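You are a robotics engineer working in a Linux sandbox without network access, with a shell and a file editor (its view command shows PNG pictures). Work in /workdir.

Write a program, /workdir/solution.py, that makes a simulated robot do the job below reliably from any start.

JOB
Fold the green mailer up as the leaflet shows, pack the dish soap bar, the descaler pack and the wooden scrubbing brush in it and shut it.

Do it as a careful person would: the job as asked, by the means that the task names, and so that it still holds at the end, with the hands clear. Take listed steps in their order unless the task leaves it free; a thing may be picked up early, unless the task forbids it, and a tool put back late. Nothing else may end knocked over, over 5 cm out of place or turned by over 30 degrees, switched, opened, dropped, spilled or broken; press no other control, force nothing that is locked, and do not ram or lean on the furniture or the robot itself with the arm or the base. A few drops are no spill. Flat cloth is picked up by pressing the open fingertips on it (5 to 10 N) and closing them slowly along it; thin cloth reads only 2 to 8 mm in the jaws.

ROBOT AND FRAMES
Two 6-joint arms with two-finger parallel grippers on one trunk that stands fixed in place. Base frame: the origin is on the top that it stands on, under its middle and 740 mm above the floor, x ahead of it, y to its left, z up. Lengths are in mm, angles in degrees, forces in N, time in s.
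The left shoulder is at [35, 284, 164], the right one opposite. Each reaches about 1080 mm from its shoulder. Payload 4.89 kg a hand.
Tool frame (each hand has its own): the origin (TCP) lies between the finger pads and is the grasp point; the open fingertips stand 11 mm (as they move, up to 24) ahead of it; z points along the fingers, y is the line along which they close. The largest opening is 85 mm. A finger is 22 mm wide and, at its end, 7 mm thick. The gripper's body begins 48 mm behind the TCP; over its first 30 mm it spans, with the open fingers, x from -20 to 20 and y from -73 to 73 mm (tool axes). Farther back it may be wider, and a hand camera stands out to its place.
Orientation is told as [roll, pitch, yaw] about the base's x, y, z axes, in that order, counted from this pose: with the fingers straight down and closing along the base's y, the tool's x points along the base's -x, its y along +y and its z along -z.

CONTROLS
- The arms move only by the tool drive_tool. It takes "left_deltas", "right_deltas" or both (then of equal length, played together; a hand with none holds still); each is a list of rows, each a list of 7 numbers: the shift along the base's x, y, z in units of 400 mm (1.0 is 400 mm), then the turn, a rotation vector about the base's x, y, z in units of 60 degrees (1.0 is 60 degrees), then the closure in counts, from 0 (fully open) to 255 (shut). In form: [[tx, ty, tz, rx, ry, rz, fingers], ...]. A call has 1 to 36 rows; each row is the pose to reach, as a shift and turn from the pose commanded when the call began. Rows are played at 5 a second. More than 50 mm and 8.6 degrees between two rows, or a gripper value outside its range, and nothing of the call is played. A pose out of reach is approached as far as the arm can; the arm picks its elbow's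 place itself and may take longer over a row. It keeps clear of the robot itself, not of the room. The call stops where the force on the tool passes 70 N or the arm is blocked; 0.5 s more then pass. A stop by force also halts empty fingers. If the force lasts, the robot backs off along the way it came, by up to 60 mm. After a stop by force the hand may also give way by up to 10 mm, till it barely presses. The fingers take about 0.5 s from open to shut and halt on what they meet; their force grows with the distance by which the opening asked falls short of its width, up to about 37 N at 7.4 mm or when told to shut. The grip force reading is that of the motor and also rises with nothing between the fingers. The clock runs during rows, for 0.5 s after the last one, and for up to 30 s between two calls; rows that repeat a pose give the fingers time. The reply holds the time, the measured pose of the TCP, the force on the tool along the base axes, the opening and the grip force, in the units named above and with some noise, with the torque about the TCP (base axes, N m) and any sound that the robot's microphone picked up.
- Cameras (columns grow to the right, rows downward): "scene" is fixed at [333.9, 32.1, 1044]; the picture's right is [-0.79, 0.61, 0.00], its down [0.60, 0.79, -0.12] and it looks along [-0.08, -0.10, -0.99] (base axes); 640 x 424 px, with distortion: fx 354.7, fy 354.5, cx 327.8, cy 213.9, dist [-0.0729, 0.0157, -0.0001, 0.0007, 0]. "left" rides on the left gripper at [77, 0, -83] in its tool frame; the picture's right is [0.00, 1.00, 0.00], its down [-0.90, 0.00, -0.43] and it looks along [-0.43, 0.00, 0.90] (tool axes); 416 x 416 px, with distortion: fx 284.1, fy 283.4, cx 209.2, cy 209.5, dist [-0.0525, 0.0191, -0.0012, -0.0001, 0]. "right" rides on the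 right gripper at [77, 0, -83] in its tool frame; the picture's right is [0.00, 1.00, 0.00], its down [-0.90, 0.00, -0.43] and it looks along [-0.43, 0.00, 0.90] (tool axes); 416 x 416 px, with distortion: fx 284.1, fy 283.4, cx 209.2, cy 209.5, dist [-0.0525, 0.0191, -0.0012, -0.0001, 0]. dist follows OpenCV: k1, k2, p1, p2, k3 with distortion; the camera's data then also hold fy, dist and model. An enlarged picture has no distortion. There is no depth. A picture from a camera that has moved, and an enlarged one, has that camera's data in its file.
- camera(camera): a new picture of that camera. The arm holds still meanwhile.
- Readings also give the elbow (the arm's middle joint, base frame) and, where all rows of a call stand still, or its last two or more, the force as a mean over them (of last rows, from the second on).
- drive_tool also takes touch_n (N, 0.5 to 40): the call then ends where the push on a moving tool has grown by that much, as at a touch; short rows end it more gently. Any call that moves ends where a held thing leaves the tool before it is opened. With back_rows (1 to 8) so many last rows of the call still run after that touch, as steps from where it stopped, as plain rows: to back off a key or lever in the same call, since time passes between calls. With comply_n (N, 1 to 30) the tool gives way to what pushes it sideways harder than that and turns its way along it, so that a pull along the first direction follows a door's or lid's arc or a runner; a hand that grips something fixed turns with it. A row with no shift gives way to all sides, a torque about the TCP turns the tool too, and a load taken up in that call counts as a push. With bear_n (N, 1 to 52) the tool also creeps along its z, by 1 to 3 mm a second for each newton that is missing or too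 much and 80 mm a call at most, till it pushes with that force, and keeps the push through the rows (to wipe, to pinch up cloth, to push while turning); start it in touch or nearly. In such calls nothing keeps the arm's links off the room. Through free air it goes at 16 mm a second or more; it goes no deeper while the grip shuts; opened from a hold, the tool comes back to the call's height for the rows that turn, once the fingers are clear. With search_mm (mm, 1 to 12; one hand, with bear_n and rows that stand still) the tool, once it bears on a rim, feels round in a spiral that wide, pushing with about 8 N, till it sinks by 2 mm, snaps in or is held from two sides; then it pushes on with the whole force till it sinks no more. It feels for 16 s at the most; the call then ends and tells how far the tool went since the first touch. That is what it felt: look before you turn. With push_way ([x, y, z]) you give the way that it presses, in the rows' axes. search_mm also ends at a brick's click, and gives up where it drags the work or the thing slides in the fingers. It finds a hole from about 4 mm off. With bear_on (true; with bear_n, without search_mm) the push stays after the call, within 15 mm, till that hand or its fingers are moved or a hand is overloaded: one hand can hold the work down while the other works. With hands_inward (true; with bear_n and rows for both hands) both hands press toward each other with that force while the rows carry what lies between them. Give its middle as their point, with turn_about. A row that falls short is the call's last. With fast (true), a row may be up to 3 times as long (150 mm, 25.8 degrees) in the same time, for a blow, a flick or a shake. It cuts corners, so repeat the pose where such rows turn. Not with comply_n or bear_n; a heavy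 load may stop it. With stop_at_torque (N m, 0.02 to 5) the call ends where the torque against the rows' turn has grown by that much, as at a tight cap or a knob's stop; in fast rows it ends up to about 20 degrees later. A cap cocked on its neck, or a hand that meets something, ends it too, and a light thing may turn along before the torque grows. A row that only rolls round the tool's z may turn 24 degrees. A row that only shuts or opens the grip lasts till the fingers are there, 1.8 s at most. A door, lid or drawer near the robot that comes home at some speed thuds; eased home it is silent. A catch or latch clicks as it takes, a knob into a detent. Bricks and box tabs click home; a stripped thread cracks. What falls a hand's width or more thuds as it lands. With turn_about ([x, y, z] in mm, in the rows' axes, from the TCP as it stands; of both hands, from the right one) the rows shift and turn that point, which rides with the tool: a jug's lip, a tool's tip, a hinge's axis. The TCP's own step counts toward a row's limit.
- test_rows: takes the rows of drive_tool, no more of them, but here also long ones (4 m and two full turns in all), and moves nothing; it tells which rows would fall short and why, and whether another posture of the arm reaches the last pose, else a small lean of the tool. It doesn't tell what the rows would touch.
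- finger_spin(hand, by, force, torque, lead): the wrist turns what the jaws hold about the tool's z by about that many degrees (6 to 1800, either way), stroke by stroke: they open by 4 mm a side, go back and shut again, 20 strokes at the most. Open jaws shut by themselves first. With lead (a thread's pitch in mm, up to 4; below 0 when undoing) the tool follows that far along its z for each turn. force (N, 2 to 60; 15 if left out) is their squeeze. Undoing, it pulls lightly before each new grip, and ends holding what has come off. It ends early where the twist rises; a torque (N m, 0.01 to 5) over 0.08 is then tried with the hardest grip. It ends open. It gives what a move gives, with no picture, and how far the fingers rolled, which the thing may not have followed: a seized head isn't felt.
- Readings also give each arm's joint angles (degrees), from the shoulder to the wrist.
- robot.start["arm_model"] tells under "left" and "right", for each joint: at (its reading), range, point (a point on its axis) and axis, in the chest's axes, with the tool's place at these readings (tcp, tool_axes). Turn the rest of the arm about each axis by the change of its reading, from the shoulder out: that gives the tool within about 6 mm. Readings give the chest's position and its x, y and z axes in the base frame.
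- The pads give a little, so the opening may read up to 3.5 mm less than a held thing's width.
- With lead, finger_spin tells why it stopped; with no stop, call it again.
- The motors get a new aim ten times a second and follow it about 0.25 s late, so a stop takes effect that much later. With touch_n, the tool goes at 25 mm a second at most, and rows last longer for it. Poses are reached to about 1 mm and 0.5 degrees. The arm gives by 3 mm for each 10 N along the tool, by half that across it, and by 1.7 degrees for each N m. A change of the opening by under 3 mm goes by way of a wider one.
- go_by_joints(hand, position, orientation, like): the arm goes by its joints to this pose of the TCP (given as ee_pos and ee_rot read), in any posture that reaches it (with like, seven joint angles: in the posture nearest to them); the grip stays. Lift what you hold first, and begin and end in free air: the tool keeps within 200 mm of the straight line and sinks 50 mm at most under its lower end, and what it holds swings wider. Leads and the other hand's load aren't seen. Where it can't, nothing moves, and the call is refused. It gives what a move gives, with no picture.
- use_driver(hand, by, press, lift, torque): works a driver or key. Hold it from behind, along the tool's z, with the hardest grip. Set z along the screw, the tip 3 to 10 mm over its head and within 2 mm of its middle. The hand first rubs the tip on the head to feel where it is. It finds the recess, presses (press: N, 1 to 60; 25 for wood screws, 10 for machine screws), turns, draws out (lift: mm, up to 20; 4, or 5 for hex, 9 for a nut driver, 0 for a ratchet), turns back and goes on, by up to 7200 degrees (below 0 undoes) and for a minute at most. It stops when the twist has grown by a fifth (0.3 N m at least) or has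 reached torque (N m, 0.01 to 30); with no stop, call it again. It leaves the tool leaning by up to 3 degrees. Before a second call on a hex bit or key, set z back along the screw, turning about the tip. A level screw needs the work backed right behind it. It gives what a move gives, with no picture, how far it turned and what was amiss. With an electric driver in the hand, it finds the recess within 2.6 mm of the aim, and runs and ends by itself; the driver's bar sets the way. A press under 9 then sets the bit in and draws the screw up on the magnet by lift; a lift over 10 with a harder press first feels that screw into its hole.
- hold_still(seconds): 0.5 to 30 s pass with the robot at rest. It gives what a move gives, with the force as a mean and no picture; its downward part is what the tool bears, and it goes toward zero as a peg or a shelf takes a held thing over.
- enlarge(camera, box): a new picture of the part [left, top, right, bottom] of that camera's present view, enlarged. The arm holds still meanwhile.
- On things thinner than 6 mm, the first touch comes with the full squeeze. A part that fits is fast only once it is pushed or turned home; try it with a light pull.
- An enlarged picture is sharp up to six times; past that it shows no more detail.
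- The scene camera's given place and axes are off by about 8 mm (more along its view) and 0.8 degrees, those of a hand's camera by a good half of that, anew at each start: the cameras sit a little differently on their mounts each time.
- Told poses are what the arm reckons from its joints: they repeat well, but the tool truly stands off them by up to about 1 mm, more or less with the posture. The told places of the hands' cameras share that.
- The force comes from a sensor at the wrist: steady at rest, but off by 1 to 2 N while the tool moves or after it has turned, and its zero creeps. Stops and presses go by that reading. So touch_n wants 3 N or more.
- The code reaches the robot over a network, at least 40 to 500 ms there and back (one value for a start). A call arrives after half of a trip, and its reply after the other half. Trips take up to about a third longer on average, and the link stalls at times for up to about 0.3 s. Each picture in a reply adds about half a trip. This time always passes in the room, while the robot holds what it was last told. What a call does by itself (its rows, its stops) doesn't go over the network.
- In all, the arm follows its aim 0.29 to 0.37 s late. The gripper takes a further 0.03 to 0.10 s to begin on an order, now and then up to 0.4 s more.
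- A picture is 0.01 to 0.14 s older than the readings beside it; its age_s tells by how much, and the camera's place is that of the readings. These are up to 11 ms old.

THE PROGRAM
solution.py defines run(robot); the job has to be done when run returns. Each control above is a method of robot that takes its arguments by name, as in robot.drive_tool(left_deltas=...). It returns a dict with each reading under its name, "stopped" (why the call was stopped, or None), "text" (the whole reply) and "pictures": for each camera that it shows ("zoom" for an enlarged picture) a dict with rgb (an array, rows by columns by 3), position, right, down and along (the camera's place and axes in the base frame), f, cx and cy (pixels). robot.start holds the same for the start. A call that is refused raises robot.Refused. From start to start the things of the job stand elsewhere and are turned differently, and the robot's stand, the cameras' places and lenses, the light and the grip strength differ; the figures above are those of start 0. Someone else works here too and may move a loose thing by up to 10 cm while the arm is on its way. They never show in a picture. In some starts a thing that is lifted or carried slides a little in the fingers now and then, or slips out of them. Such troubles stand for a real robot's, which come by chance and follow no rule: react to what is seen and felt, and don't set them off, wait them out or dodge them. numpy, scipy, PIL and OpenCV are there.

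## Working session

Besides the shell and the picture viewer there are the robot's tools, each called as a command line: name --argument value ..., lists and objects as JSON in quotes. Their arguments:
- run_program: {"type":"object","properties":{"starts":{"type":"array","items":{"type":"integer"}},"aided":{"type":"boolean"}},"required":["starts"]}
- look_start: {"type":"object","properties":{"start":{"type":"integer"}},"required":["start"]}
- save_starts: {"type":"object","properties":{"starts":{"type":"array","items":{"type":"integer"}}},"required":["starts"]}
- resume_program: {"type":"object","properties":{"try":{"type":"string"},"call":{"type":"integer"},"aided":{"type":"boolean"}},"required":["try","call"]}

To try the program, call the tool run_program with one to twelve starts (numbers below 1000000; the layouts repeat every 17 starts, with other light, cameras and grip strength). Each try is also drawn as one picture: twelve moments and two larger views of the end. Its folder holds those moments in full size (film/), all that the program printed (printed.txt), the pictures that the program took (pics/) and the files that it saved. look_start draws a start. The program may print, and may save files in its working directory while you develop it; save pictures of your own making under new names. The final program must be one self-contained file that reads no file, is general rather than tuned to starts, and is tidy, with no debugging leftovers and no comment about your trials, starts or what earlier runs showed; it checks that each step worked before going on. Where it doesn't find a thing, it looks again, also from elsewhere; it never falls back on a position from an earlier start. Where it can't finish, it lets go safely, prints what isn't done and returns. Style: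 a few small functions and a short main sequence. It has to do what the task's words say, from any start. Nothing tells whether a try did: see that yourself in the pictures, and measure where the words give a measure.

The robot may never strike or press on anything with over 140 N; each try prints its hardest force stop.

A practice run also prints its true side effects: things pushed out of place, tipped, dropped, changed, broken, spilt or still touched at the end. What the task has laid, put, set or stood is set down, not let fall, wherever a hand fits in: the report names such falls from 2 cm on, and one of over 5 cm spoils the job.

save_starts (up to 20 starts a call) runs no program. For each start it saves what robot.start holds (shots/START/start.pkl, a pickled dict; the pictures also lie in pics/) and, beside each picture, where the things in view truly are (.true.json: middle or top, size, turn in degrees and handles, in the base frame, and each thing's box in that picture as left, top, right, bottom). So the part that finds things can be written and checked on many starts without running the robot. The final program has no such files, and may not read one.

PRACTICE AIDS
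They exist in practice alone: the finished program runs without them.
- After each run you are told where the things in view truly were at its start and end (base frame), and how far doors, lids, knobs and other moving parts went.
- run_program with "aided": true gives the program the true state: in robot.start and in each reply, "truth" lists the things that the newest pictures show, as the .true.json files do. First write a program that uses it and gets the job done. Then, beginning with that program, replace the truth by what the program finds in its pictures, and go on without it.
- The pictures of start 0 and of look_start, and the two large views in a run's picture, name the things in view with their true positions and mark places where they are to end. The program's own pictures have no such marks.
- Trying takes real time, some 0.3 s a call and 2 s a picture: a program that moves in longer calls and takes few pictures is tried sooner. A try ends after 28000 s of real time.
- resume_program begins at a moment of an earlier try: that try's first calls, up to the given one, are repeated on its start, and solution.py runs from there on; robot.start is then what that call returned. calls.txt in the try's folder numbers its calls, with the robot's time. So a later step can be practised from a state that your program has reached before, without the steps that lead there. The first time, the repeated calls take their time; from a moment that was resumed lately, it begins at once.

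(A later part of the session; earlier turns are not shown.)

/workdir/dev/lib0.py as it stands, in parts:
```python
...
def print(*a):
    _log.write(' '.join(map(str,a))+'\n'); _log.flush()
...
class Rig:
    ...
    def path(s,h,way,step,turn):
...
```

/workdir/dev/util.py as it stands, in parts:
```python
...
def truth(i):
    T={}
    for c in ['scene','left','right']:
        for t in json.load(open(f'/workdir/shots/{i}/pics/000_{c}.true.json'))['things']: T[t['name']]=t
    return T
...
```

```bash
cd /workdir/dev; sed -n '331,$p' steps.py
```

```text
    def side_wall(self, side):
        arms, (hand, holder) = self.arms, self.hands(side)
        if not self.walls:
            self.slide(SIDES_AT)
        self.hold_side(-side, {hand: self.jaws(side, 225, 135, 60, 20)})
        self.raise_side(side)
        for tries_left in (2, 1, 0):
            if self.roll_in(side):
                break
            check(tries_left, "the side wall's tabs did not click home")
            arms.move({hand: [self.jaws(side, *at) for at in ((155, 95, 85), (150, 45, 85), (125, 55, 85), (104, 58, 80))]}, step=10)
        arms.move({holder: [with_gap(lifted(arms.pose[holder], 14), 30)] * 3}, step=7)
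        self.walls.add(side)
        self.look()

    # Wings

    def on_front(self, side, z=53, gap=0):
        """The pose in which the hand on this side pinches the front wall."""
        return self.side_pose(side, 35, -HALF_V - 1, z, (30, 0), 0, gap)

    def hold_front(self, side, place):
        """Slide the box to a place by its front wall and hold it down there."""
        hand, path = self.hands(side)[0], []
        self.fly(self.alone(hand, self.on_front(side, gap=40)), 0, 110)
        self.arms.move({hand: [self.on_front(side)] * 3})
        check(self.pinches_card(hand), "the front wall could not be gripped")
        for self.frame in self.frame.toward(self.station(*place)):
            path.append(self.on_front(side))
        self.arms.move({hand: path + [path[-1], self.on_front(side, 44)]}, step=15)

    def wing(self, side):
        arms, (hand, holder) = self.arms, self.hands(side)
        self.hold_front(-side, LID_AT if side > 0 else NEAR_WING_AT)
        path = [self.side_pose(side, u, v, 106, lean * way(toward)) for u, v, lean, toward in (
            (180, 10, 8, 0), (175, 80, 8, 40), (136, 88, 14, 60), (136, 66, 16, 60), (133, 52, 18, 50), (124, 37, 22, 30),
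            (108, 26, 28, 10), (90, 20, 30, -10), (72, 20, 30, -30), (56, 28, 27, -55), (47, 42, 28, -80), (47, 54, 30, -90),
            (50, 30, 25, -90), (60, -10, 25, -90), (150, -30, 10, -90))]
        self.fly({hand: path[0]}, 0, 110)
        arms.move({hand: path[1:3]})
        arms.move({hand: path[3:8]}, step=10)
        arms.move({hand: path[8:-1]}, step=10)
        arms.move({hand: path[-1:]})
        arms.move({holder: [self.on_front(-side), self.on_front(-side, gap=30)]})
        check(self.gone([(125 * side, v, 135) for v in range(55, 90, 3)]), "a wing of the lid still sticks out")

    # Goods

    def spot(self, good, view):
        """The frame of a good in a view, with v along its length, or None."""
        corners = np.array([(1, -1), (1, 1), (-1, 1), (-1, -1), (1, -1)]) * [good.width / 2, good.length / 2]
        sides = [lay_out(corners[i:i + 2], 24) for i in range(4)]
        score, found = view.search(sides, range(0, 180, 6), 1, 3, taken=map(self.frame.to_base, self.packed))
        return fit([view], np.vstack(sides), found) if score > good.contrast else None

    def find(self, good):
        for x, y, roll in ((230, 220, 180), (220, 20, 180), (140, 300, 90), (330, 300, 270), (100, -200, 180)):
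            found = self.spot(good, self.view(self.far, self.station(x, y, 0).origin, good.tint, 330, roll))
            found = found and self.spot(good, self.view(self.far, found.origin, good.tint, 160, roll))
            if found:
                return found
        raise Failed(f"the {good.name} is nowhere to be seen")

    def inside(self, found):
        """Whether a good was seen in the mailer; its place there is noted."""
        if found and (abs(self.frame.from_base(found.origin)[:2]) < (80, 45)).all():
            self.packed.append(self.frame.from_base(found.origin))
            return True
        return False

    def lower(self, hand, depth):
        """Go down till something is felt and ease off; gives the pose."""
        self.arms.move({hand: [lifted(self.arms.pose[hand], -depth)]}, step=4, touch_n=4)
        return lifted(self.arms.pose[hand], 2)

    def holds(self, hand, good):
        return abs(self.arms.gap(hand) - good.width) < 3

    def pick(self, good, found):
        """Grip a good across its width, as squarely as the arm has room for; gives the hand's lean along the good."""
        hand, plans = self.far, []
        for heading, lean, tilt, twist in product((90, -90), (10, 18, 26), (0, 10, -10), (0, 10, -10)):
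            pose = found.pose(hand, (0, 0, 40), (tilt, lean * np.sign(heading)), heading + twist, good.width + 24)
            room = min(22, clearance({hand: lifted(pose, -30)}))
            plans.append((room - 0.3 * (lean + abs(twist)) - 0.8 * abs(tilt), lean, pose))
        _, lean, pose = max(plans, key=lambda plan: plan[0])
        self.fly({hand: pose}, 0, 70)
        pose = self.lower(hand, 40)
        check(pose[2] < 20, f"the fingers did not get down beside the {good.name}")
        self.arms.move({hand: [lifted(pose, 5)] * 3 + [with_gap(pose, good.width)] + [with_gap(pose, good.width - 14)] * 2})
        check(self.holds(hand, good), f"the {good.name} was not gripped")
        return lean

    def pack(self, good):
        """Set a good down near the middle, where the hand has room, and push it to its place."""
        def at(u, z, gap=good.width - 14, v=2):
            return self.frame.pose(hand, (u, v, z), (0, -lean), -90, gap)

        found = self.find(good)
        if self.inside(found):
            return
        arms, hand, lean, first = self.arms, self.far, self.pick(good, found), np.clip(good.u, -20, 20)
        self.fly({hand: at(175, 60, v=-45)}, 0, 60)
        check(arms.move({hand: [at(170, 85, v=-45), at(first, 85, v=-45), at(first, 85)]}, step=30), f"the {good.name} slipped out")
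        z = self.lower(hand, 82)[2]
        check(self.holds(hand, good) and z < 48, f"the {good.name} did not go into the mailer")
        arms.move({hand: [at(first, z)] * 2 + [at(first, z, good.width + 5)] * 3 + [at(first, z + 28, good.width + 5)]}, step=10)
        if first != good.u and z < 20:
            back = np.sign(good.u) * (good.width / 2 + 11)
            start = at(first - 1.08 * back, 35, 0)
            arms.move({hand: [start, start, lifted(start, -25), at(good.u - back, 10, 0), at(first - back, 14, 0)]}, step=7)
        arms.move({hand: [at(0, 45, arms.pose[hand][6]), at(0, 100, arms.pose[hand][6], -10)]})
        view = self.look()
        check(self.inside(self.spot(good, View(view.picture, good.tint, view.mount))), f"the {good.name} does not lie in the mailer")

    # Lid

    def hold_box(self, others=None):
        self.hold_down(self.near, self.side_pose(-1, 103, -5, 65, (22, -8), 0), others, 100)

    def crease_tuck(self):
        def pinch(lid, pitch, gap=0, radius=TUCK - 20):
            v, z = [HALF_V + 4, WALL + 1] + LID * way(90 + lid) + radius * way(90 + pitch)
            return self.side_pose(1, 25, v, z, (0, -pitch), 0, gap)

        arms, hand = self.arms, self.far
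        self.hold_front(-1, LID_AT)
        arms.move({self.near: [self.on_front(-1), self.on_front(-1, gap=30)]})
        self.hold_box()
        self.fly({hand: pinch(-5, -5, 70)})
        arms.move({hand: [pinch(-5, -5)] * 4})
        check(self.pinches_card(hand), "the tuck flap could not be gripped")
        arms.move({hand: [pinch(-min(15, 5 + a / 2), a) for a in range(0, 76, 5)]})
        arms.wait(3)
        arms.move({hand: [pinch(-a / 5, a) for a in (65, 55, 45, 40)] + [pinch(-8, 40, 40)] * 3 + [pinch(-8, 40, 40, TUCK + 15)]})

    def on_lid(self, slope, toe, gap, lean):
        """The pose whose front toe is at `toe` (v, z) from the tuck flap's crease, while the lid rises at `slope`."""
        crease = [HALF_V + np.interp(slope, (75, 88), (-1, 4)), WALL + 1] + LID * way(180 - slope)
        return self.side_pose(1, 25, *crease + toe + gap / 2 * way(lean), (0, -lean), 0, gap)

    def swing_lid(self):
        """Lead the lid down with one toe on it and the other on the tuck flap, which is bent in to pass the front wall."""
        def astride(slope, fold, radius, gap=None):
            lean = np.interp(slope, (30, 70), (22, 0))
            toe = radius * way(180 - slope + fold) + CARD / 2 * way(90 - slope + fold)
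            return self.on_lid(slope, toe, gap or (2 + radius * way(fold)[1]) / way(slope + lean)[1], lean)

        self.arms.move({self.far: [raised(self.arms.pose[self.far], 250), raised(astride(97, 25, 44, 70), 245)]})
        for at in ((97, 25, 42, 70), (95, 42, 39, 70), (88, 55, 38, 70), (83, 70, 38, 70), (80, 85, 38, 70), (78, 100, 38, 60),
                   (76, 106, 38), (70, 108, 38), (60, 108, 38), (50, 108, 37), (40, 108, 35), (30, 108, 33), (23, 107, 28), (19, 103, 22)):
            self.arms.move({self.far: [astride(*at)]}, step=6)
        self.lid_down = True

    def shut(self):
        arms, hand = self.arms, self.far
        *path, ease = (self.on_lid(slope, [0, 2] - 25 * way(180 - slope) - 60 * way(lean), 60, lean)
                       for slope, lean in ((14, 12), (8, 0), (3, -8), (-2, -8), (6, -8)))
        self.hold_box({hand: path[0]}) if self.lid_down else self.swing_lid()
        for pose in path:
            arms.move({hand: [pose]}, step=5)
        arms.wait(8)
        pressed = arms.force(hand)[2]
        arms.move({hand: [ease]}, step=4)
        arms.wait(1)
        eased = arms.force(hand)[2]
        arms.move({hand: [lifted(ease, 80)], self.near: [lifted(arms.pose[self.near], 40)]}, step=10)
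        arms.wait(1)
        check(pressed - arms.force(hand)[2] < 20 and eased - arms.force(hand)[2] < 1.2, "the lid does not stay shut")
        check(self.gone([(u, v, 60) for u in (-40, 0, 40) for v in (-80, 80)]), "the tuck flap did not go in")
```

```bash
cd /workdir; cat lg.sh; cat sum.py; grep -n "==" runs/031_start12*/log.txt | head -20
```

```text
#!/bin/bash
# lg.sh run_start 'sed ranges' [width]
sed -n "${2:-1,\$}p" /workdir/runs/*$1/log.txt | sed -E 's/\[ /[/g; s/\.[0-9]? /  /g; s/\.[0-9]?\]/]/g; s/ +/ /g; s/-0([] ])/0\1/g; s/ e\[0 0 0\]//g; s/; the commanded pose is now the measured one//; s/\(the readings are from after the stop\)//; s/ t[0-9]+ / /' | cut -c1-${3:-200}
import sys,glob,re
for d in sorted(glob.glob(f'/workdir/runs/*{sys.argv[1]}*'),key=lambda d:int(d.split('start')[1])):
    o=[]; st=''; seen=set(); t=0
    for l in open(d+'/log.txt'):
        w=l.split()
        if w[0]=='==':
            st=w[1]
            if st=='end': o.append('END '+' '.join(w[2:]))
        elif w[0]=='FAIL': o.append(f'{st}{n} FAIL '+' '.join(w[1:]))
        elif w[0]=='SEE':
            x=[float(a.replace(',','.')) for a in re.findall(r'-?\d+,\d*',l)]
            if len(x)>4 and (max(map(abs,x[4:6]))>3 or abs(x[6])>2.5): o.append(f'{st}{n} see {w[1]} {x[4:7]}')
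        else:
            n=w[0]
            for k in ('board','leaflet'):
                m=re.search(k+r'\[\S+',l)
                if m: o+=[f'{st}{n} {m[0]}'] if k in seen else []; seen.add(k)
            m=re.search(r"\[['\"].*",l)
            if m:
                e=re.sub(r"heard: click(, click)*|stopped in row \d+ \(\w+ hand\): the force on the tool changed.*tool got|; the commanded pose is now the measured one|[\[\]'\"]|stopped in |\(the readings.*?\)",'',m[0]).strip(', ')
                if e and not ('held thing' in e and st in('6','7','14') and len(e)<60): o.append(f'{st}{n} {e[:150]}')
    print(d.split('/')[-1],' ; '.join(o))
1:== 0 find the mailer @0
10:== 1 bring it within reach @7
24:== 2 fold up the front wall @19
31:== 3 fold up the back wall @25
46:== 4 turn in the far ears @39
64:== 5 turn in the near ears @54
82:== 6 roll in the near side wall @69
120:== 7 roll in the far side wall @104
```

```bash
cd /workdir; ./lg.sh 031_start12 '46,82' 260; echo; ./lg.sh 031_start13 '/== 4/,/== 6/' 220
```

```text
== 4 turn in the far ears @39
#40 fly<slide L g50 F[0 0 0] R g50 F[2 -1 -3 ] | mailer[238,-182,2],81,0
#41 slide<ears L F[0 0 0] R g2 F[2 -1 -3] | mailer[232,-181,2],81,0 BW79 FW89
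#42 slide<ears L F[0 0 0 ] R g30 F[2 -2 -4] | mailer[253,-171,2],106,0 FW85
#43 fly<view L e[0 0 0 ] g83 F[0 -1 0] R g50 F[0 1 0] |
#44 view<look left |
 SEE mailer 0,131 [252,9 -169,8] 195,9 err [-1,2 0,3] -0,1 
#45 fly<hold_down L g0 F[0 3 0 ] R g0 F[1 -3 -4] |
#46 hold_down<ears L g0 F[0 2 0] R e[0 0 14 ] g0 F[4 10 43 ] |
#47 ears L g0 F[0 4 0] R F[4 9 42] | RBE159
#48 ears L g0 F[0 5 -1 ] R F[4 9 42] | BW77 RBE82
#49 fly<ears L g0 F[0 6 0] R F[4 8 42] |
#50 ears L e[45 9 1] g0 F[0 7 1] R F[1 -2 -1] | FW89 RFE100 ['stopped in row 13 (right hand): the force on the tool passed its limit at 70 N ']
#51 ears L e[1 0 0] g0 F[0 6 0] R F[0 -3 -2] | FW80 RFE70
#52 fly<view L e[0 0 0 ] g76 F[0 0 0] R e[0 0 -1] g45 F[0 0 0] |
#53 fly<view L e[1 0 0] g82 F[0 -1 0] R e[0 0 -1] g50 F[0 1 0] |
#54 view<look left |
 SEE mailer 0,141 [253,6 -170,4] 195,9 err [-1,7 0,1] -0,1 
== 5 turn in the near ears @54
#55 fly<slide L e[1 0 0] g50 F[0 0 0] R g50 F[1 -3 -4] |
#56 slide<ears L F[-1 0 0] R e[0 1 -1] g2 F[1 -4 -5] | BW74 FW89
#57 slide<ears L F[0 0 0] R g30 F[1 -4 -6] | mailer[254,-161,2],122,0 FW86
#58 fly<view L e[1 0 0] g85 F[0 -1 0] R g50 F[0 0 0] |
#59 view<look left |
 SEE mailer 0,129 [253,3 -160,1] 211,7 err [-1,1 -0,1] -0,3 
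#60 fly<hold_down L e[1 0 0] g0 F[1 3 0] R e[1 0 0] g0 F[0 -3 -5] |
#61 hold_down<ears L e[1 0 13] g0 F[9 3 33] R e[0 0 -1 ] g0 F[0 -3 -4] |
#62 ears L F[9 4 33] R g0 F[0 -5 -5] | BW79 LBE164 LLW12
#63 ears L F[9 4 33] R g0 F[0 -4 -5] | BW77 LBE85
#64 fly<ears L F[8 4 33] R g0 F[0 0 0] |
#65 fly<ears L F[7 3 33 ] R e[0 0 0 ] g0 F[0 4 6 ] |
#66 ears L F[7 3 32] R g0 F[0 5 6] | FW82 LFE160
#67 ears L F[6 3 32] R e[0 0 -1] g0 F[0 4 5] | LFE82
#68 fly<view L e[1 0 0] g85 F[-1 -1 0] R e[0 0 -1] g50 F[0 0 0] |
#69 view<look left |
 SEE mailer 0,141 [253,9 -160,3] 212,1 err [-0,7 0,3] 0,1 
== 6 roll in the near side wall @69

== 4 turn in the far ears @40
#41 fly<slide L g49 F[0 0 0] R g50 F[-1 4 0] | mailer[241,-181,2],83,0
#42 slide<ears L F[0 0 0] R g2 F[-1 3 0] | mailer[238,-180,2],83,0 BW78 FW90
#43 slide<ears L F[0 0 0] R g30 F[-1 4 0 ] | mailer[253,-166,2],107,0 FW85
#44 fly<view L g83 F[0 0 0] R e[0 0 0 ] g49 F[0 0 0] |
#45 view<look left |
 SEE mailer 0,142 [254,1 -167,7] 196,7 err [2, 0,6] -0,3 
#46 fly<hold_down L g0 F[0 1 0] R g0 F[0 5 0] |
#47 hold_down<ears L g0 F[-1 1 0] R e[0 0 14 ] g0 F[3 18 48] |
#48 ears L g0 F[-1 0 2] R F[3 17 49 ] | RBE161
#49 ears L g0 F[-1 1 1] R F[3 18 49] | RBE84
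#50 fly<ears L g0 F[-2 2 2] R F[3 17 48] |
#51 ears L g0 F[0 1 2] R F[2 16 48] | FW81 RFE161
#52 ears L g0 F[-1 1 1] R F[2 16 48] | RFE83
#53 fly<view L g85 F[0 0 0] R g49 F[0 0 0] |
#54 view<look left |
 SEE mailer 0,141 [255,6 -168,8] 196,9 err [3,1 0,7] -0,1 
== 5 turn in the near ears @54
#55 fly<slide L g50 F[0 0 0] R g49 F[0 5 0] |
#56 slide<ears L F[0 0 0] R g2 F[0 5 0] | mailer[255,-166,2],107,0 BW75 FW90
#57 slide<ears L F[0 0 0] R g30 F[0 5 0 ] | mailer[252,-158,2],122,0 FW85
#58 fly<view L g85 F[0 0 0] R g49 F[0 0 0] |
#59 view<look left |
 SEE mailer 0,133 [253, -160,4] 212,4 err [2,6 -0,4] 0,4 
#60 fly<hold_down L g0 F[-1 1 1] R e[0 0 0 ] g0 F[1 5 0] |
#61 hold_down<ears L e[0 0 13] g0 F[7 0 35] R g0 F[1 5 0] |
#62 ears L F[7 1 35] R g0 F[2 4 0] | BW79 LBE161
#63 ears L F[6 1 34] R e[0 0 0 ] g0 F[2 6 0] | BW77 LBE83
#64 fly<ears L F[6 0 34] R g0 F[0 -1 0] |
#65 fly<ears L F[5 0 34] R g0 F[-2 -5 0] |
#66 ears L F[5 0 34 ] R g0 F[-2 -4 -1 ] | FW81 LFE159
#67 ears L F[5 1 33] R g0 F[-3 -5 -1] | LFE82
#68 fly<view L g85 F[0 0 0] R e[0 0 0 ] g49 F[0 0 0] |
#69 view<look left |
 SEE mailer 0,136 [253,7 -159,9] 212,6 err [2, -0,5] -0,4 
== 6 roll in the near side wall @69
```

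```bash
cd /workdir; ./lg.sh 031_start12 '82,119' 200 | grep -E "RFE|FW|click"; ./lg.sh 031_start12 '120,160' 200; echo; ./lg.sh 031_start13 '/== 7/,/== 8/' 160
```

```text
#71 slide<side_wall L F[0 0 0] R e[0 0 -1 ] g2 F[0 -4 -5] | FW89
#72 slide<side_wall L F[0 0 0 ] R g30 F[0 -4 -5] | FW86
#98 roll_in<side_wall L F[4 5 26] R g36 F[0 4 6 ] | ['heard: click, click']
== 7 roll in the far side wall @104
#105 fly<hold_side L e[1 -1 0] g60 F[1 5 0] R g36 F[0 4 5] |
#106 hold_side<side_wall L F[1 4 0] R e[0 0 10] g9 F[2 12 40] | mailer[253,-161,2],122,0
#107 raise_side<side_wall L F[2 4 0] R e[-1 0 7] g9 F[0 9 32] | mailer[257,-166,34],122,20
#108 raise_side<side_wall L e[1 -1 0] g60 F[2 5 -1] R F[0 7 32] | mailer[259,-165,34],121,20
#109 raise_side<side_wall L e[1 0 0] g60 F[3 6 -2] R e[0 -1 9] g9 F[-1 7 36 ] | mailer[256,-159,4],121,2 RIW12 ROW23 RWT54
#110 raise_side<side_wall L e[1 -1 0 ] g50 F[2 5 -1] R F[1 6 36] | mailer[256,-160,2],121,0
#111 raise_side<side_wall L e[1 -1 0] g50 F[2 6 -1 ] R F[1 6 36] |
#112 raise_side<side_wall L e[1 -1 0] g50 F[3 6 -1] R F[0 6 36] |
#113 raise_side<side_wall L e[1 0 0] g50 F[2 6 -1] R F[1 6 37 ] |
#114 raise_side<side_wall L e[1 0 0] g50 F[2 5 0] R F[1 6 37] |
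#115 raise_side<side_wall L e[1 0 0] g50 F[1 5 -1 ] R F[0 5 35] |
#116 raise_side<side_wall L e[1 0 0 ] g58 F[1 5 0] R F[1 6 37] | RIW-1 ROW6 RWT37
#117 raise_side<side_wall L e[1 -1 0] g58 F[1 5 -1] R F[1 6 36] |
#118 roll_in<side_wall L e[1 0 0 ] g54 F[2 5 -1 ] R F[0 6 36] |
#119 roll_in<side_wall L e[1 0 0] g50 F[1 6 -1] R F[1 5 36] | RFE68
#120 roll_in<side_wall L e[1 -1 0] g46 F[2 5 0] R F[0 5 36] |
#121 roll_in<side_wall L e[1 -1 0] g40 F[1 5 -1] R F[0 5 36] | RFE64
#122 roll_in<side_wall L e[1 -1 0] g35 F[1 5 -1] R F[1 6 37] |
#123 roll_in<side_wall L e[1 0 0] g17 F[2 6 -1] R F[0 6 34] |
#124 roll_in<side_wall L e[1 0 0] g6 F[1 6 -1] R F[0 6 36] | RBE85
#125 roll_in<side_wall L e[1 0 0] g3 F[1 5 1 ] R F[0 5 35] | RBE87
#126 roll_in<side_wall L e[2 0 2 ] g7 F[4 9 5] R F[0 4 32] | RBE84 RFE70
#127 roll_in<side_wall L e[1 -1 0] g36 F[1 6 -1] R F[0 6 35] | RBE82 RFE59
#128 roll_in<side_wall L e[1 0 0] g0 F[1 6 -1] R F[0 6 36] |
#129 roll_in<side_wall L e[1 0 0] g0 F[2 6 0] R F[0 5 34] |
#130 roll_in<side_wall L e[1 0 0] g0 F[1 6 -1] R F[0 6 35] |
#131 side_wall L e[1 -1 0] g80 F[2 5 -1] R F[0 5 34] |
#132 roll_in<side_wall L e[1 0 0] g54 F[1 5 -1] R F[0 6 36 ] |
#133 roll_in<side_wall L e[1 0 0] g50 F[2 6 0] R F[0 5 34] |
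#134 roll_in<side_wall L e[1 0 0] g46 F[2 6 -1] R F[0 5 33] |
#135 roll_in<side_wall L e[1 0 0] g40 F[1 6 -2] R F[0 5 34] |
#136 roll_in<side_wall L e[1 0 0 ] g35 F[1 6 -1] R F[0 6 36] |
#137 roll_in<side_wall L e[1 0 0] g17 F[1 6 -1] R F[0 6 35] |
#138 roll_in<side_wall L e[1 0 0] g6 F[2 5 -1] R F[0 6 34] | RBE86
#139 roll_in<side_wall L e[1 0 0] g3 F[2 5 -1] R F[0 6 34] |
#140 roll_in<side_wall L e[1 0 0 ] g6 F[1 6 -1] R F[0 5 35 ] |
#141 roll_in<side_wall L e[1 0 0] g36 F[2 5 0] R F[0 5 34] | RBE82
#142 roll_in<side_wall L e[1 0 0] g0 F[2 5 0] R F[0 6 35] |
#143 roll_in<side_wall L e[1 0 0] g0 F[2 5 -1] R F[0 5 34] |
#144 roll_in<side_wall L e[1 0 0] g0 F[1 5 -1] R F[0 5 34 ] |

== 7 roll in the far side wall @105
#106 fly<hold_side L g60 F[-1 2 2] R g36 F[-2 -5 -1] |
#107 hold_side<side_wall L F[-1 2 2] R e[0 0 12] g9 F[0 4 38] |
#108 raise_side<side_wall L F[-1 1 2 ] R e[-2 -1 10] g9 F[-3 -1 29] | mailer[267,-177,34],124,20 ROW4
#109 raise_side<side_wall L e[0 0 0 ] g60 F[-1 1 1] R F[-2 -1 35] |
#110 raise_side<side_wall L g60 F[0 2 1] R e[0 -2 12] g9 F[0 -2 39 ] | mailer[265,-171,2],123,0 RBE84 RIW6 ROW55 RWT7
#111 raise_side<side_wall L g50 F[0 2 2] R F[0 -2 38] | RBE89 RFE89 ROW86
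#112 raise_side<side_wall L e[0 0 0 ] g50 F[2 1 2] R F[0 -2 38] | RIW9 ROW90 RWT12
#113 raise_side<side_wall L g51 F[3 1 3] R F[0 -2 38] | RIW12 RWT29
#114 raise_side<side_wall L e[1 0 0] g51 F[1 1 4] R F[0 -2 38] | RWT49
#115 raise_side<side_wall L g50 F[0 2 5] R F[0 -3 36] | RWT71
#116 raise_side<side_wall L e[0 0 1] g50 F[0 1 5] R F[1 -2 39] | RIW10 RWT91
#117 raise_side<side_wall L e[0 0 0 ] g57 F[-1 2 2] R F[0 -1 38] | RIW2 ROW50 RWT45
#118 raise_side<side_wall L g57 F[0 2 3] R F[1 0 40] | RIW5 ROW90 RWT75
#119 roll_in<side_wall L g54 F[-1 1 3] R F[0 -2 38] | RIW9 ROW88 RWT94
#120 roll_in<side_wall L g50 F[-1 1 4] R F[0 0 39] | RIW26 RWT97
#121 roll_in<side_wall L e[0 0 1] g46 F[-1 1 4] R F[0 -3 32] | RIW44
#122 roll_in<side_wall L g40 F[-2 1 4] R F[0 0 38] | RIW59
#123 roll_in<side_wall L e[-1 0 1] g35 F[-5 2 7] R F[0 -2 33] | RIW65
#124 roll_in<side_wall L g16 F[-1 1 3] R F[0 -1 36] | RIW106 RWT70
#125 roll_in<side_wall L e[-1 0 0] g9 F[-8 2 0] R F[-1 -2 36] | RIW111 ROW90
#126 roll_in<side_wall L e[-1 0 0] g9 F[-8 2 1] R F[0 -2 36] |
#127 roll_in<side_wall L e[-1 0 4] g9 F[-1 2 12 ] R F[0 -2 36] |
#128 roll_in<side_wall L g35 F[-1 2 2] R F[0 -2 37] | RIW105 RWT74
#129 roll_in<side_wall L g0 F[-1 1 2] R F[0 -2 38 ] |
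#130 roll_in<side_wall L e[-1 0 10] g0 F[0 3 28] R F[-1 -3 30] | RIW86 RWT94 ['heard: click, click']
#131 roll_in<side_wall L g0 F[-1 2 1] R F[0 -2 35 ] |
#132 side_wall L F[-1 1 1] R g30 F[-2 -5 -2 ] | mailer[263,-171,2],124,0
#133 fly<view L g85 F[0 0 0] R g50 F[0 0 0] |
#134 view<look left |
 SEE mailer 0,144 [265,4 -170,3] 214,2 err [0,8 2,4] 0,2 
== 8 fold the near wing @134
```

```bash
cd /workdir; for d in runs/029_* runs/03[01]_*; do echo -n "$(basename $d): "; grep -E "^#[0-9]+ t[0-9]+ ears " $d/log.txt | sed -E 's/.*\|//' | grep -oE "[RL][FB]E[0-9]+" | tr '\n' ' '; grep -E "raise_side" $d/log.txt | awk 'NR==3||NR==14' | sed -E 's/.*\|//' | grep -oE "[RL](OW|WT)[0-9]+" | tr '\n' ' '; echo; done
```

```text
029_start0: RBE160 RBE83 RFE160 RFE83 LBE160 LBE83 LFE162 LFE84 
029_start16: RBE159 RBE83 RFE160 RFE83 LBE161 LBE84 LFE162 LFE84 
029_start2: LBE159 LBE82 LFE160 LFE82 RBE158 RBE82 RFE162 RFE84 
029_start4: 
030_start1: RBE157 RBE81 RFE161 RFE83 LBE158 LBE82 LFE163 LFE84 
030_start15: LBE158 LBE82 LFE161 LFE83 RBE159 RBE82 RFE163 RFE84 
030_start3: RBE159 RBE82 RFE160 RFE83 LBE157 LBE81 LFE164 LFE85 
030_start4: RBE158 RBE82 RFE160 RFE83 LBE162 LBE84 LFE160 LFE83 
030_start5: RBE162 RBE84 RFE159 RFE81 LBE162 LBE84 LFE159 LFE82 
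030_start6: RBE161 RBE84 RFE159 RFE83 LBE160 LBE85 LFE162 LFE85 
030_start7: RBE161 RBE84 RFE158 RFE82 LBE159 LBE83 LFE163 LFE85 
030_start8: 
030_start9: RBE159 RBE82 RFE159 RFE82 LBE161 LBE84 LFE161 LFE83 
031_start10: RBE158 RBE82 RFE161 RFE84 LBE158 LBE82 LFE163 LFE84 LOW54 LWT8 ROW4 ROW54 RWT7 
031_start11: RBE157 RBE82 RFE160 RFE83 LBE160 LBE83 LFE162 LFE84 LOW54 LWT8 ROW4 ROW56 RWT7 
031_start12: RBE159 RBE82 RFE100 RFE70 LBE164 LBE85 LFE160 LFE82 LOW54 LWT9 ROW3 ROW23 RWT54 
031_start13: RBE161 RBE84 RFE161 RFE83 LBE161 LBE83 LFE159 LFE82 LOW54 LWT8 ROW2 ROW55 RWT7 
031_start14: RBE161 RBE83 RFE160 RFE83 LBE159 LBE82 LFE162 LFE84 LOW54 LWT8 ROW2 ROW55 RWT7 
031_start15: LBE158 LBE82 LFE160 LFE83 RBE160 RBE83 RFE163 RFE84 LOW3 ROW54 RWT8 LOW55 LWT7 
031_start6: RBE160 RBE85 RFE159 RFE83 LBE161 LBE84 LFE161 LFE84 LOW54 LWT8 ROW2 ROW55 RWT7 
031_start7: RBE161 RBE84 RFE159 RFE82 LBE159 LBE83 LFE163 LFE84 LOW54 LWT9 ROW3 ROW55 RWT7 
031_start8: RBE161 RBE84 RFE159 RFE83 LBE159 LBE84 LFE162 LFE84 LOW55 LWT8 ROW3 LWT94 ROW55 RWT7 
```

```bash
cd /workdir; python sum.py 031_ | cut -c1-300; cat dev/ed.py; cat dev/mock.py; python - <<'E'
import json
for t in json.load(open('/workdir/start0/pics/000_scene.true.json')) if __import__('os').path.exists('/workdir/start0/pics/000_scene.true.json') else json.load(open(__import__('glob').glob('/workdir/shots/0/**/*scene*.true.json',recursive=True)[0])):
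    if 'mailer ' not in t['name']: print(t['name'], t.get('size'), t.get('centre'))
E
```

```text
031_start6 END [-50 3 12] [51 2 12] [ 0 1 13] 91.0 88.6 89.0 89.0
031_start7 10#166 FAIL the fingers did not get down beside the descaler pack ; 10#177 FAIL the fingers did not get down beside the descaler pack ; 10#188 FAIL the fingers did not get down beside the descaler pack ; 10#199 FAIL the fingers did not get down beside the descaler pack
031_start8 END [-55 4 12] [53 1 12] [-2 0 13] 91.1 88.5 89.0 89.0
031_start10 6#104 see mailer [1.5, 4.2, 0.3] ; 7#133 see mailer [0.9, 5.3, 0.5] ; END [-52 7 12] [55 0 12] [ 0 3 13] 91.0 88.6 89.0 89.0
031_start11 10#173 see pack [-0.5, -0.5, -3.0] ; 11#190 see bar [3.5, 1.2, 0.4] ; END [-51 6 12] [53 1 12] [ 0 4 13] 91.1 88.5 89.0 89.0
031_start12 4#50 row 13 (right hand): the force on the tool passed its limit at 70 N ; 7#158 FAIL the side wall's tabs did not click home ; 7#163 see mailer [-90.2, 1.4, -1.0] ; 7#164 right hand out of reach, approached as far as the arm can: row 30 (row 30: joint 6 at its end (1 is at the shoulder)
031_start13 4#54 see mailer [3.1, 0.7, -0.1] ; END [-55 6 12] [53 0 12] [-3 0 13] 91.1 88.5 89.0 89.0
031_start14 END [-52 4 12] [50 4 12] [-2 2 13] 91.1 88.5 89.0 89.0
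031_start15 6#105 see mailer [-2.2, 3.3, -0.7] ; 7#134 see mailer [-1.7, 3.2, 0.3] ; 10#165 leaflet[560,-4,133],-89,0 ; 11#176 see bar [-1.2, 0.9, 3.2] ; END [-51 -1 12] [54 -1 12] [ 0 0 13] 91.0 88.5 89.0 89.0
def sub(f,*pairs):
    s=open(f).read()
    for a,b in zip(pairs[::2],pairs[1::2]):
        assert s.count(a)==1,(s.count(a),a)
        s=s.replace(a,b)
    open(f,'w').write(s)
import sys,os,pickle,numpy as np
from scipy.spatial.transform import Rotation as Rot
sys.path.insert(0,'/workdir/dev'); import kin,util,geo
os.chdir('/tmp'); S={}; exec(compile(open('/workdir/solution.py').read(),'sol','exec'),S)
D=np.diag([-1.,1,-1])
class Mock:
    Refused=RuntimeError
    def __init__(s,st):
        s.start=st; s.t=0; s.worst={}; s.hits={}; s.states=[]; s.J=None
        s.P={h:(np.array(st[h+'_ee_pos']),Rot.from_euler('xyz',st[h+'_ee_rot'],degrees=True).as_matrix()@D,85) for h in ('left','right')}; s.q={}
    def read(s):
        r={'stopped':None,'text':'','time':s.t,'pictures':{c:None for c in('scene','left','right','zoom')}}
        for h,(p,R,g) in s.P.items():
            z=(p+(np.sqrt(57**2-(g/2-5.5)**2)-32.6)*R[:,2])[2]-11*abs(R[2,0])
            if s.states and 'LIW' in s.states[0] and 85<abs(s.J.frame.from_base(p)[0])<120 and abs(s.J.frame.from_base(p)[1])<60: z-=60
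            r.update({h+'_ee_pos':p,h+'_ee_rot':Rot.from_matrix(R@D).as_euler('xyz',degrees=True),h+'_finger_gap':g,h+'_grasp_force':0,h+'_ft_torque':np.zeros(3),h+'_contact_force':np.array([0,0,2.7*max(0,3-z)])})
        return r
    def pose(s,h):
        p,R,g=s.P[h]; up=-R[:,2]; lean=S['way'](S['bearing'](up))*np.degrees(np.arccos(np.clip(up[2],-1,1)))
        q=np.array([0,0,0,*lean,S['bearing'](S['turn']([lean[1],-lean[0],0],1)@R[:,0]),g]); q[:3]=p-S['tool_frame'](q)[0]; return q
    def drive_tool(s,**kw):
        f=sys._getframe(2); names=[]
        while f and f.f_code.co_name!='<module>':
            if f.f_code.co_name not in('move','call','fly_alone','logged','attempt','dev','run'): names.append(f'{f.f_code.co_name}:{f.f_lineno}')
            f=f.f_back
        tag='<'.join(names[:3]); H=[h for h in s.P if h+'_deltas' in kw]; P0=dict(s.P); n=len(kw[H[0]+'_deltas']); s.t+=n*.2+.8
        for i in range(n):
            for h in H:
                r=np.array(kw[h+'_deltas'][i]); p=P0[h][0]+400*r[:3]; R=Rot.from_rotvec(np.radians(60*r[3:6])).as_matrix()@P0[h][1]
                if np.linalg.norm(p-s.P[h][0])>50 or np.degrees(Rot.from_matrix(R@s.P[h][1].T).magnitude())>8.6: s.note(tag,-99,'STEP')
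                s.P[h]=(p,R,85-r[6]/3); a=kin.ik(h,p,R)
                if a is None: s.note(tag,-99,h+' noik'); continue
                q=a[0]; m=np.minimum(q-kin.LO,kin.HI-q); s.note(tag,m.min()+10,f'{h} joint{m.argmin()} {q[m.argmin()]:.0f}')
                if h in s.q and abs(q-s.q[h]).max()>30: s.note(tag,-98,f'{h} jump{abs(q-s.q[h]).argmax()}')
                s.q[h]=q
            B={h:S['arm_balls'](h,s.pose(h)) for h in s.P}
            ap=lambda a,b:(S['cdist'](a[:,:3],b[:,:3])-a[:,3:]-b[:,3]).min()
            for h in H: s.note(tag,ap(B[h][0],B[h][2])-10,h+' self'); s.note(tag,ap(np.vstack(B[h][1:3]),S['MAST']),h+' mast')
            for h in H:
                for A in s.states:
                    o=geo.touch(s.J.frame,*s.P[h],A); T,bn=geo.box(A)
                    for nm,b in (('root',B[h][0]),('fore',B[h][1]),('wrist',B[h][2][:12])):
                        d,j=T.query(s.J.frame.from_base(b[:,:3])); d=d-b[:,3]
                        if d.min()<6: o[nm+'/'+bn[j[d.argmin()]]]=d.min()
                    for k,d in o.items():
                        e=s.hits.setdefault(tag,{}); e[h[0]+':'+k]=min(e.get(h[0]+':'+k,9),int(d))
            s.note(tag,ap(*[np.vstack(B[h][:3]) for h in B]),'arms')
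        return s.read()
    def note(s,tag,v,why):
        if v<s.worst.get(tag,(8,))[0]: s.worst[tag]=(round(v),why)
    def hold_still(s,seconds): s.t+=seconds; return s.read()
    def camera(s,**k): return s.read()
    enlarge=camera
_fr=S['Spy'].frame
S['Spy'].frame=lambda s,flip: s.__dict__['J'].frame if 'J' in s.__dict__ else _fr(s,flip)
if __name__=='__main__':
  for i in sys.argv[1:]:
    if i.isdigit():
        st=util.start(int(i)); st['truth']=list(util.truth(int(i)).values())
    else: st=pickle.load(open('/workdir/'+i,'rb'))
    m=Mock(st); S['run'](m); print(i,f't={m.t:.0f}',m.worst)
    for k,v in m.hits.items():
        v={a:b for a,b in v.items() if any(w in k for w in('fly','pack','let_go')) or not any(w in a for w in('pad/','heel/','knuckle/','link/'))}
        if v: print('  ',k,' '.join(f'{a}{b}' for a,b in v.items()))Traceback (most recent call last):
  File "<stdin>", line 3, in <module>
TypeError: string indices must be integers, not 'str'
```

```bash
cd /workdir/dev; python - <<'E'
import util
for i in (0,7):
  for n,t in util.truth(i).items():
    if 'mailer ' not in n: print(n, t.get('size'), t.get('centre'))
E
```

```text
green mailer [196.0, 118.0, 3.0] [260.0, -187.0, 2.0]
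dish soap bar [76.0, 46.0, 18.0] [246.0, 117.0, 18.0]
descaler pack [84.0, 42.0, 17.0] [293.0, 253.0, 18.0]
wooden scrubbing brush [88.0, 36.0, 19.0] [269.0, 185.0, 19.0]
bread board [120.0, 210.0, 9.0] [269.0, 185.0, 5.0]
green mailer [196.0, 118.0, 3.0] [278.0, -245.0, 2.0]
dish soap bar [76.0, 46.0, 18.0] [312.0, 215.0, 18.0]
descaler pack [84.0, 42.0, 17.0] [207.0, 314.0, 18.0]
wooden scrubbing brush [88.0, 36.0, 19.0] [260.0, 264.0, 19.0]
```

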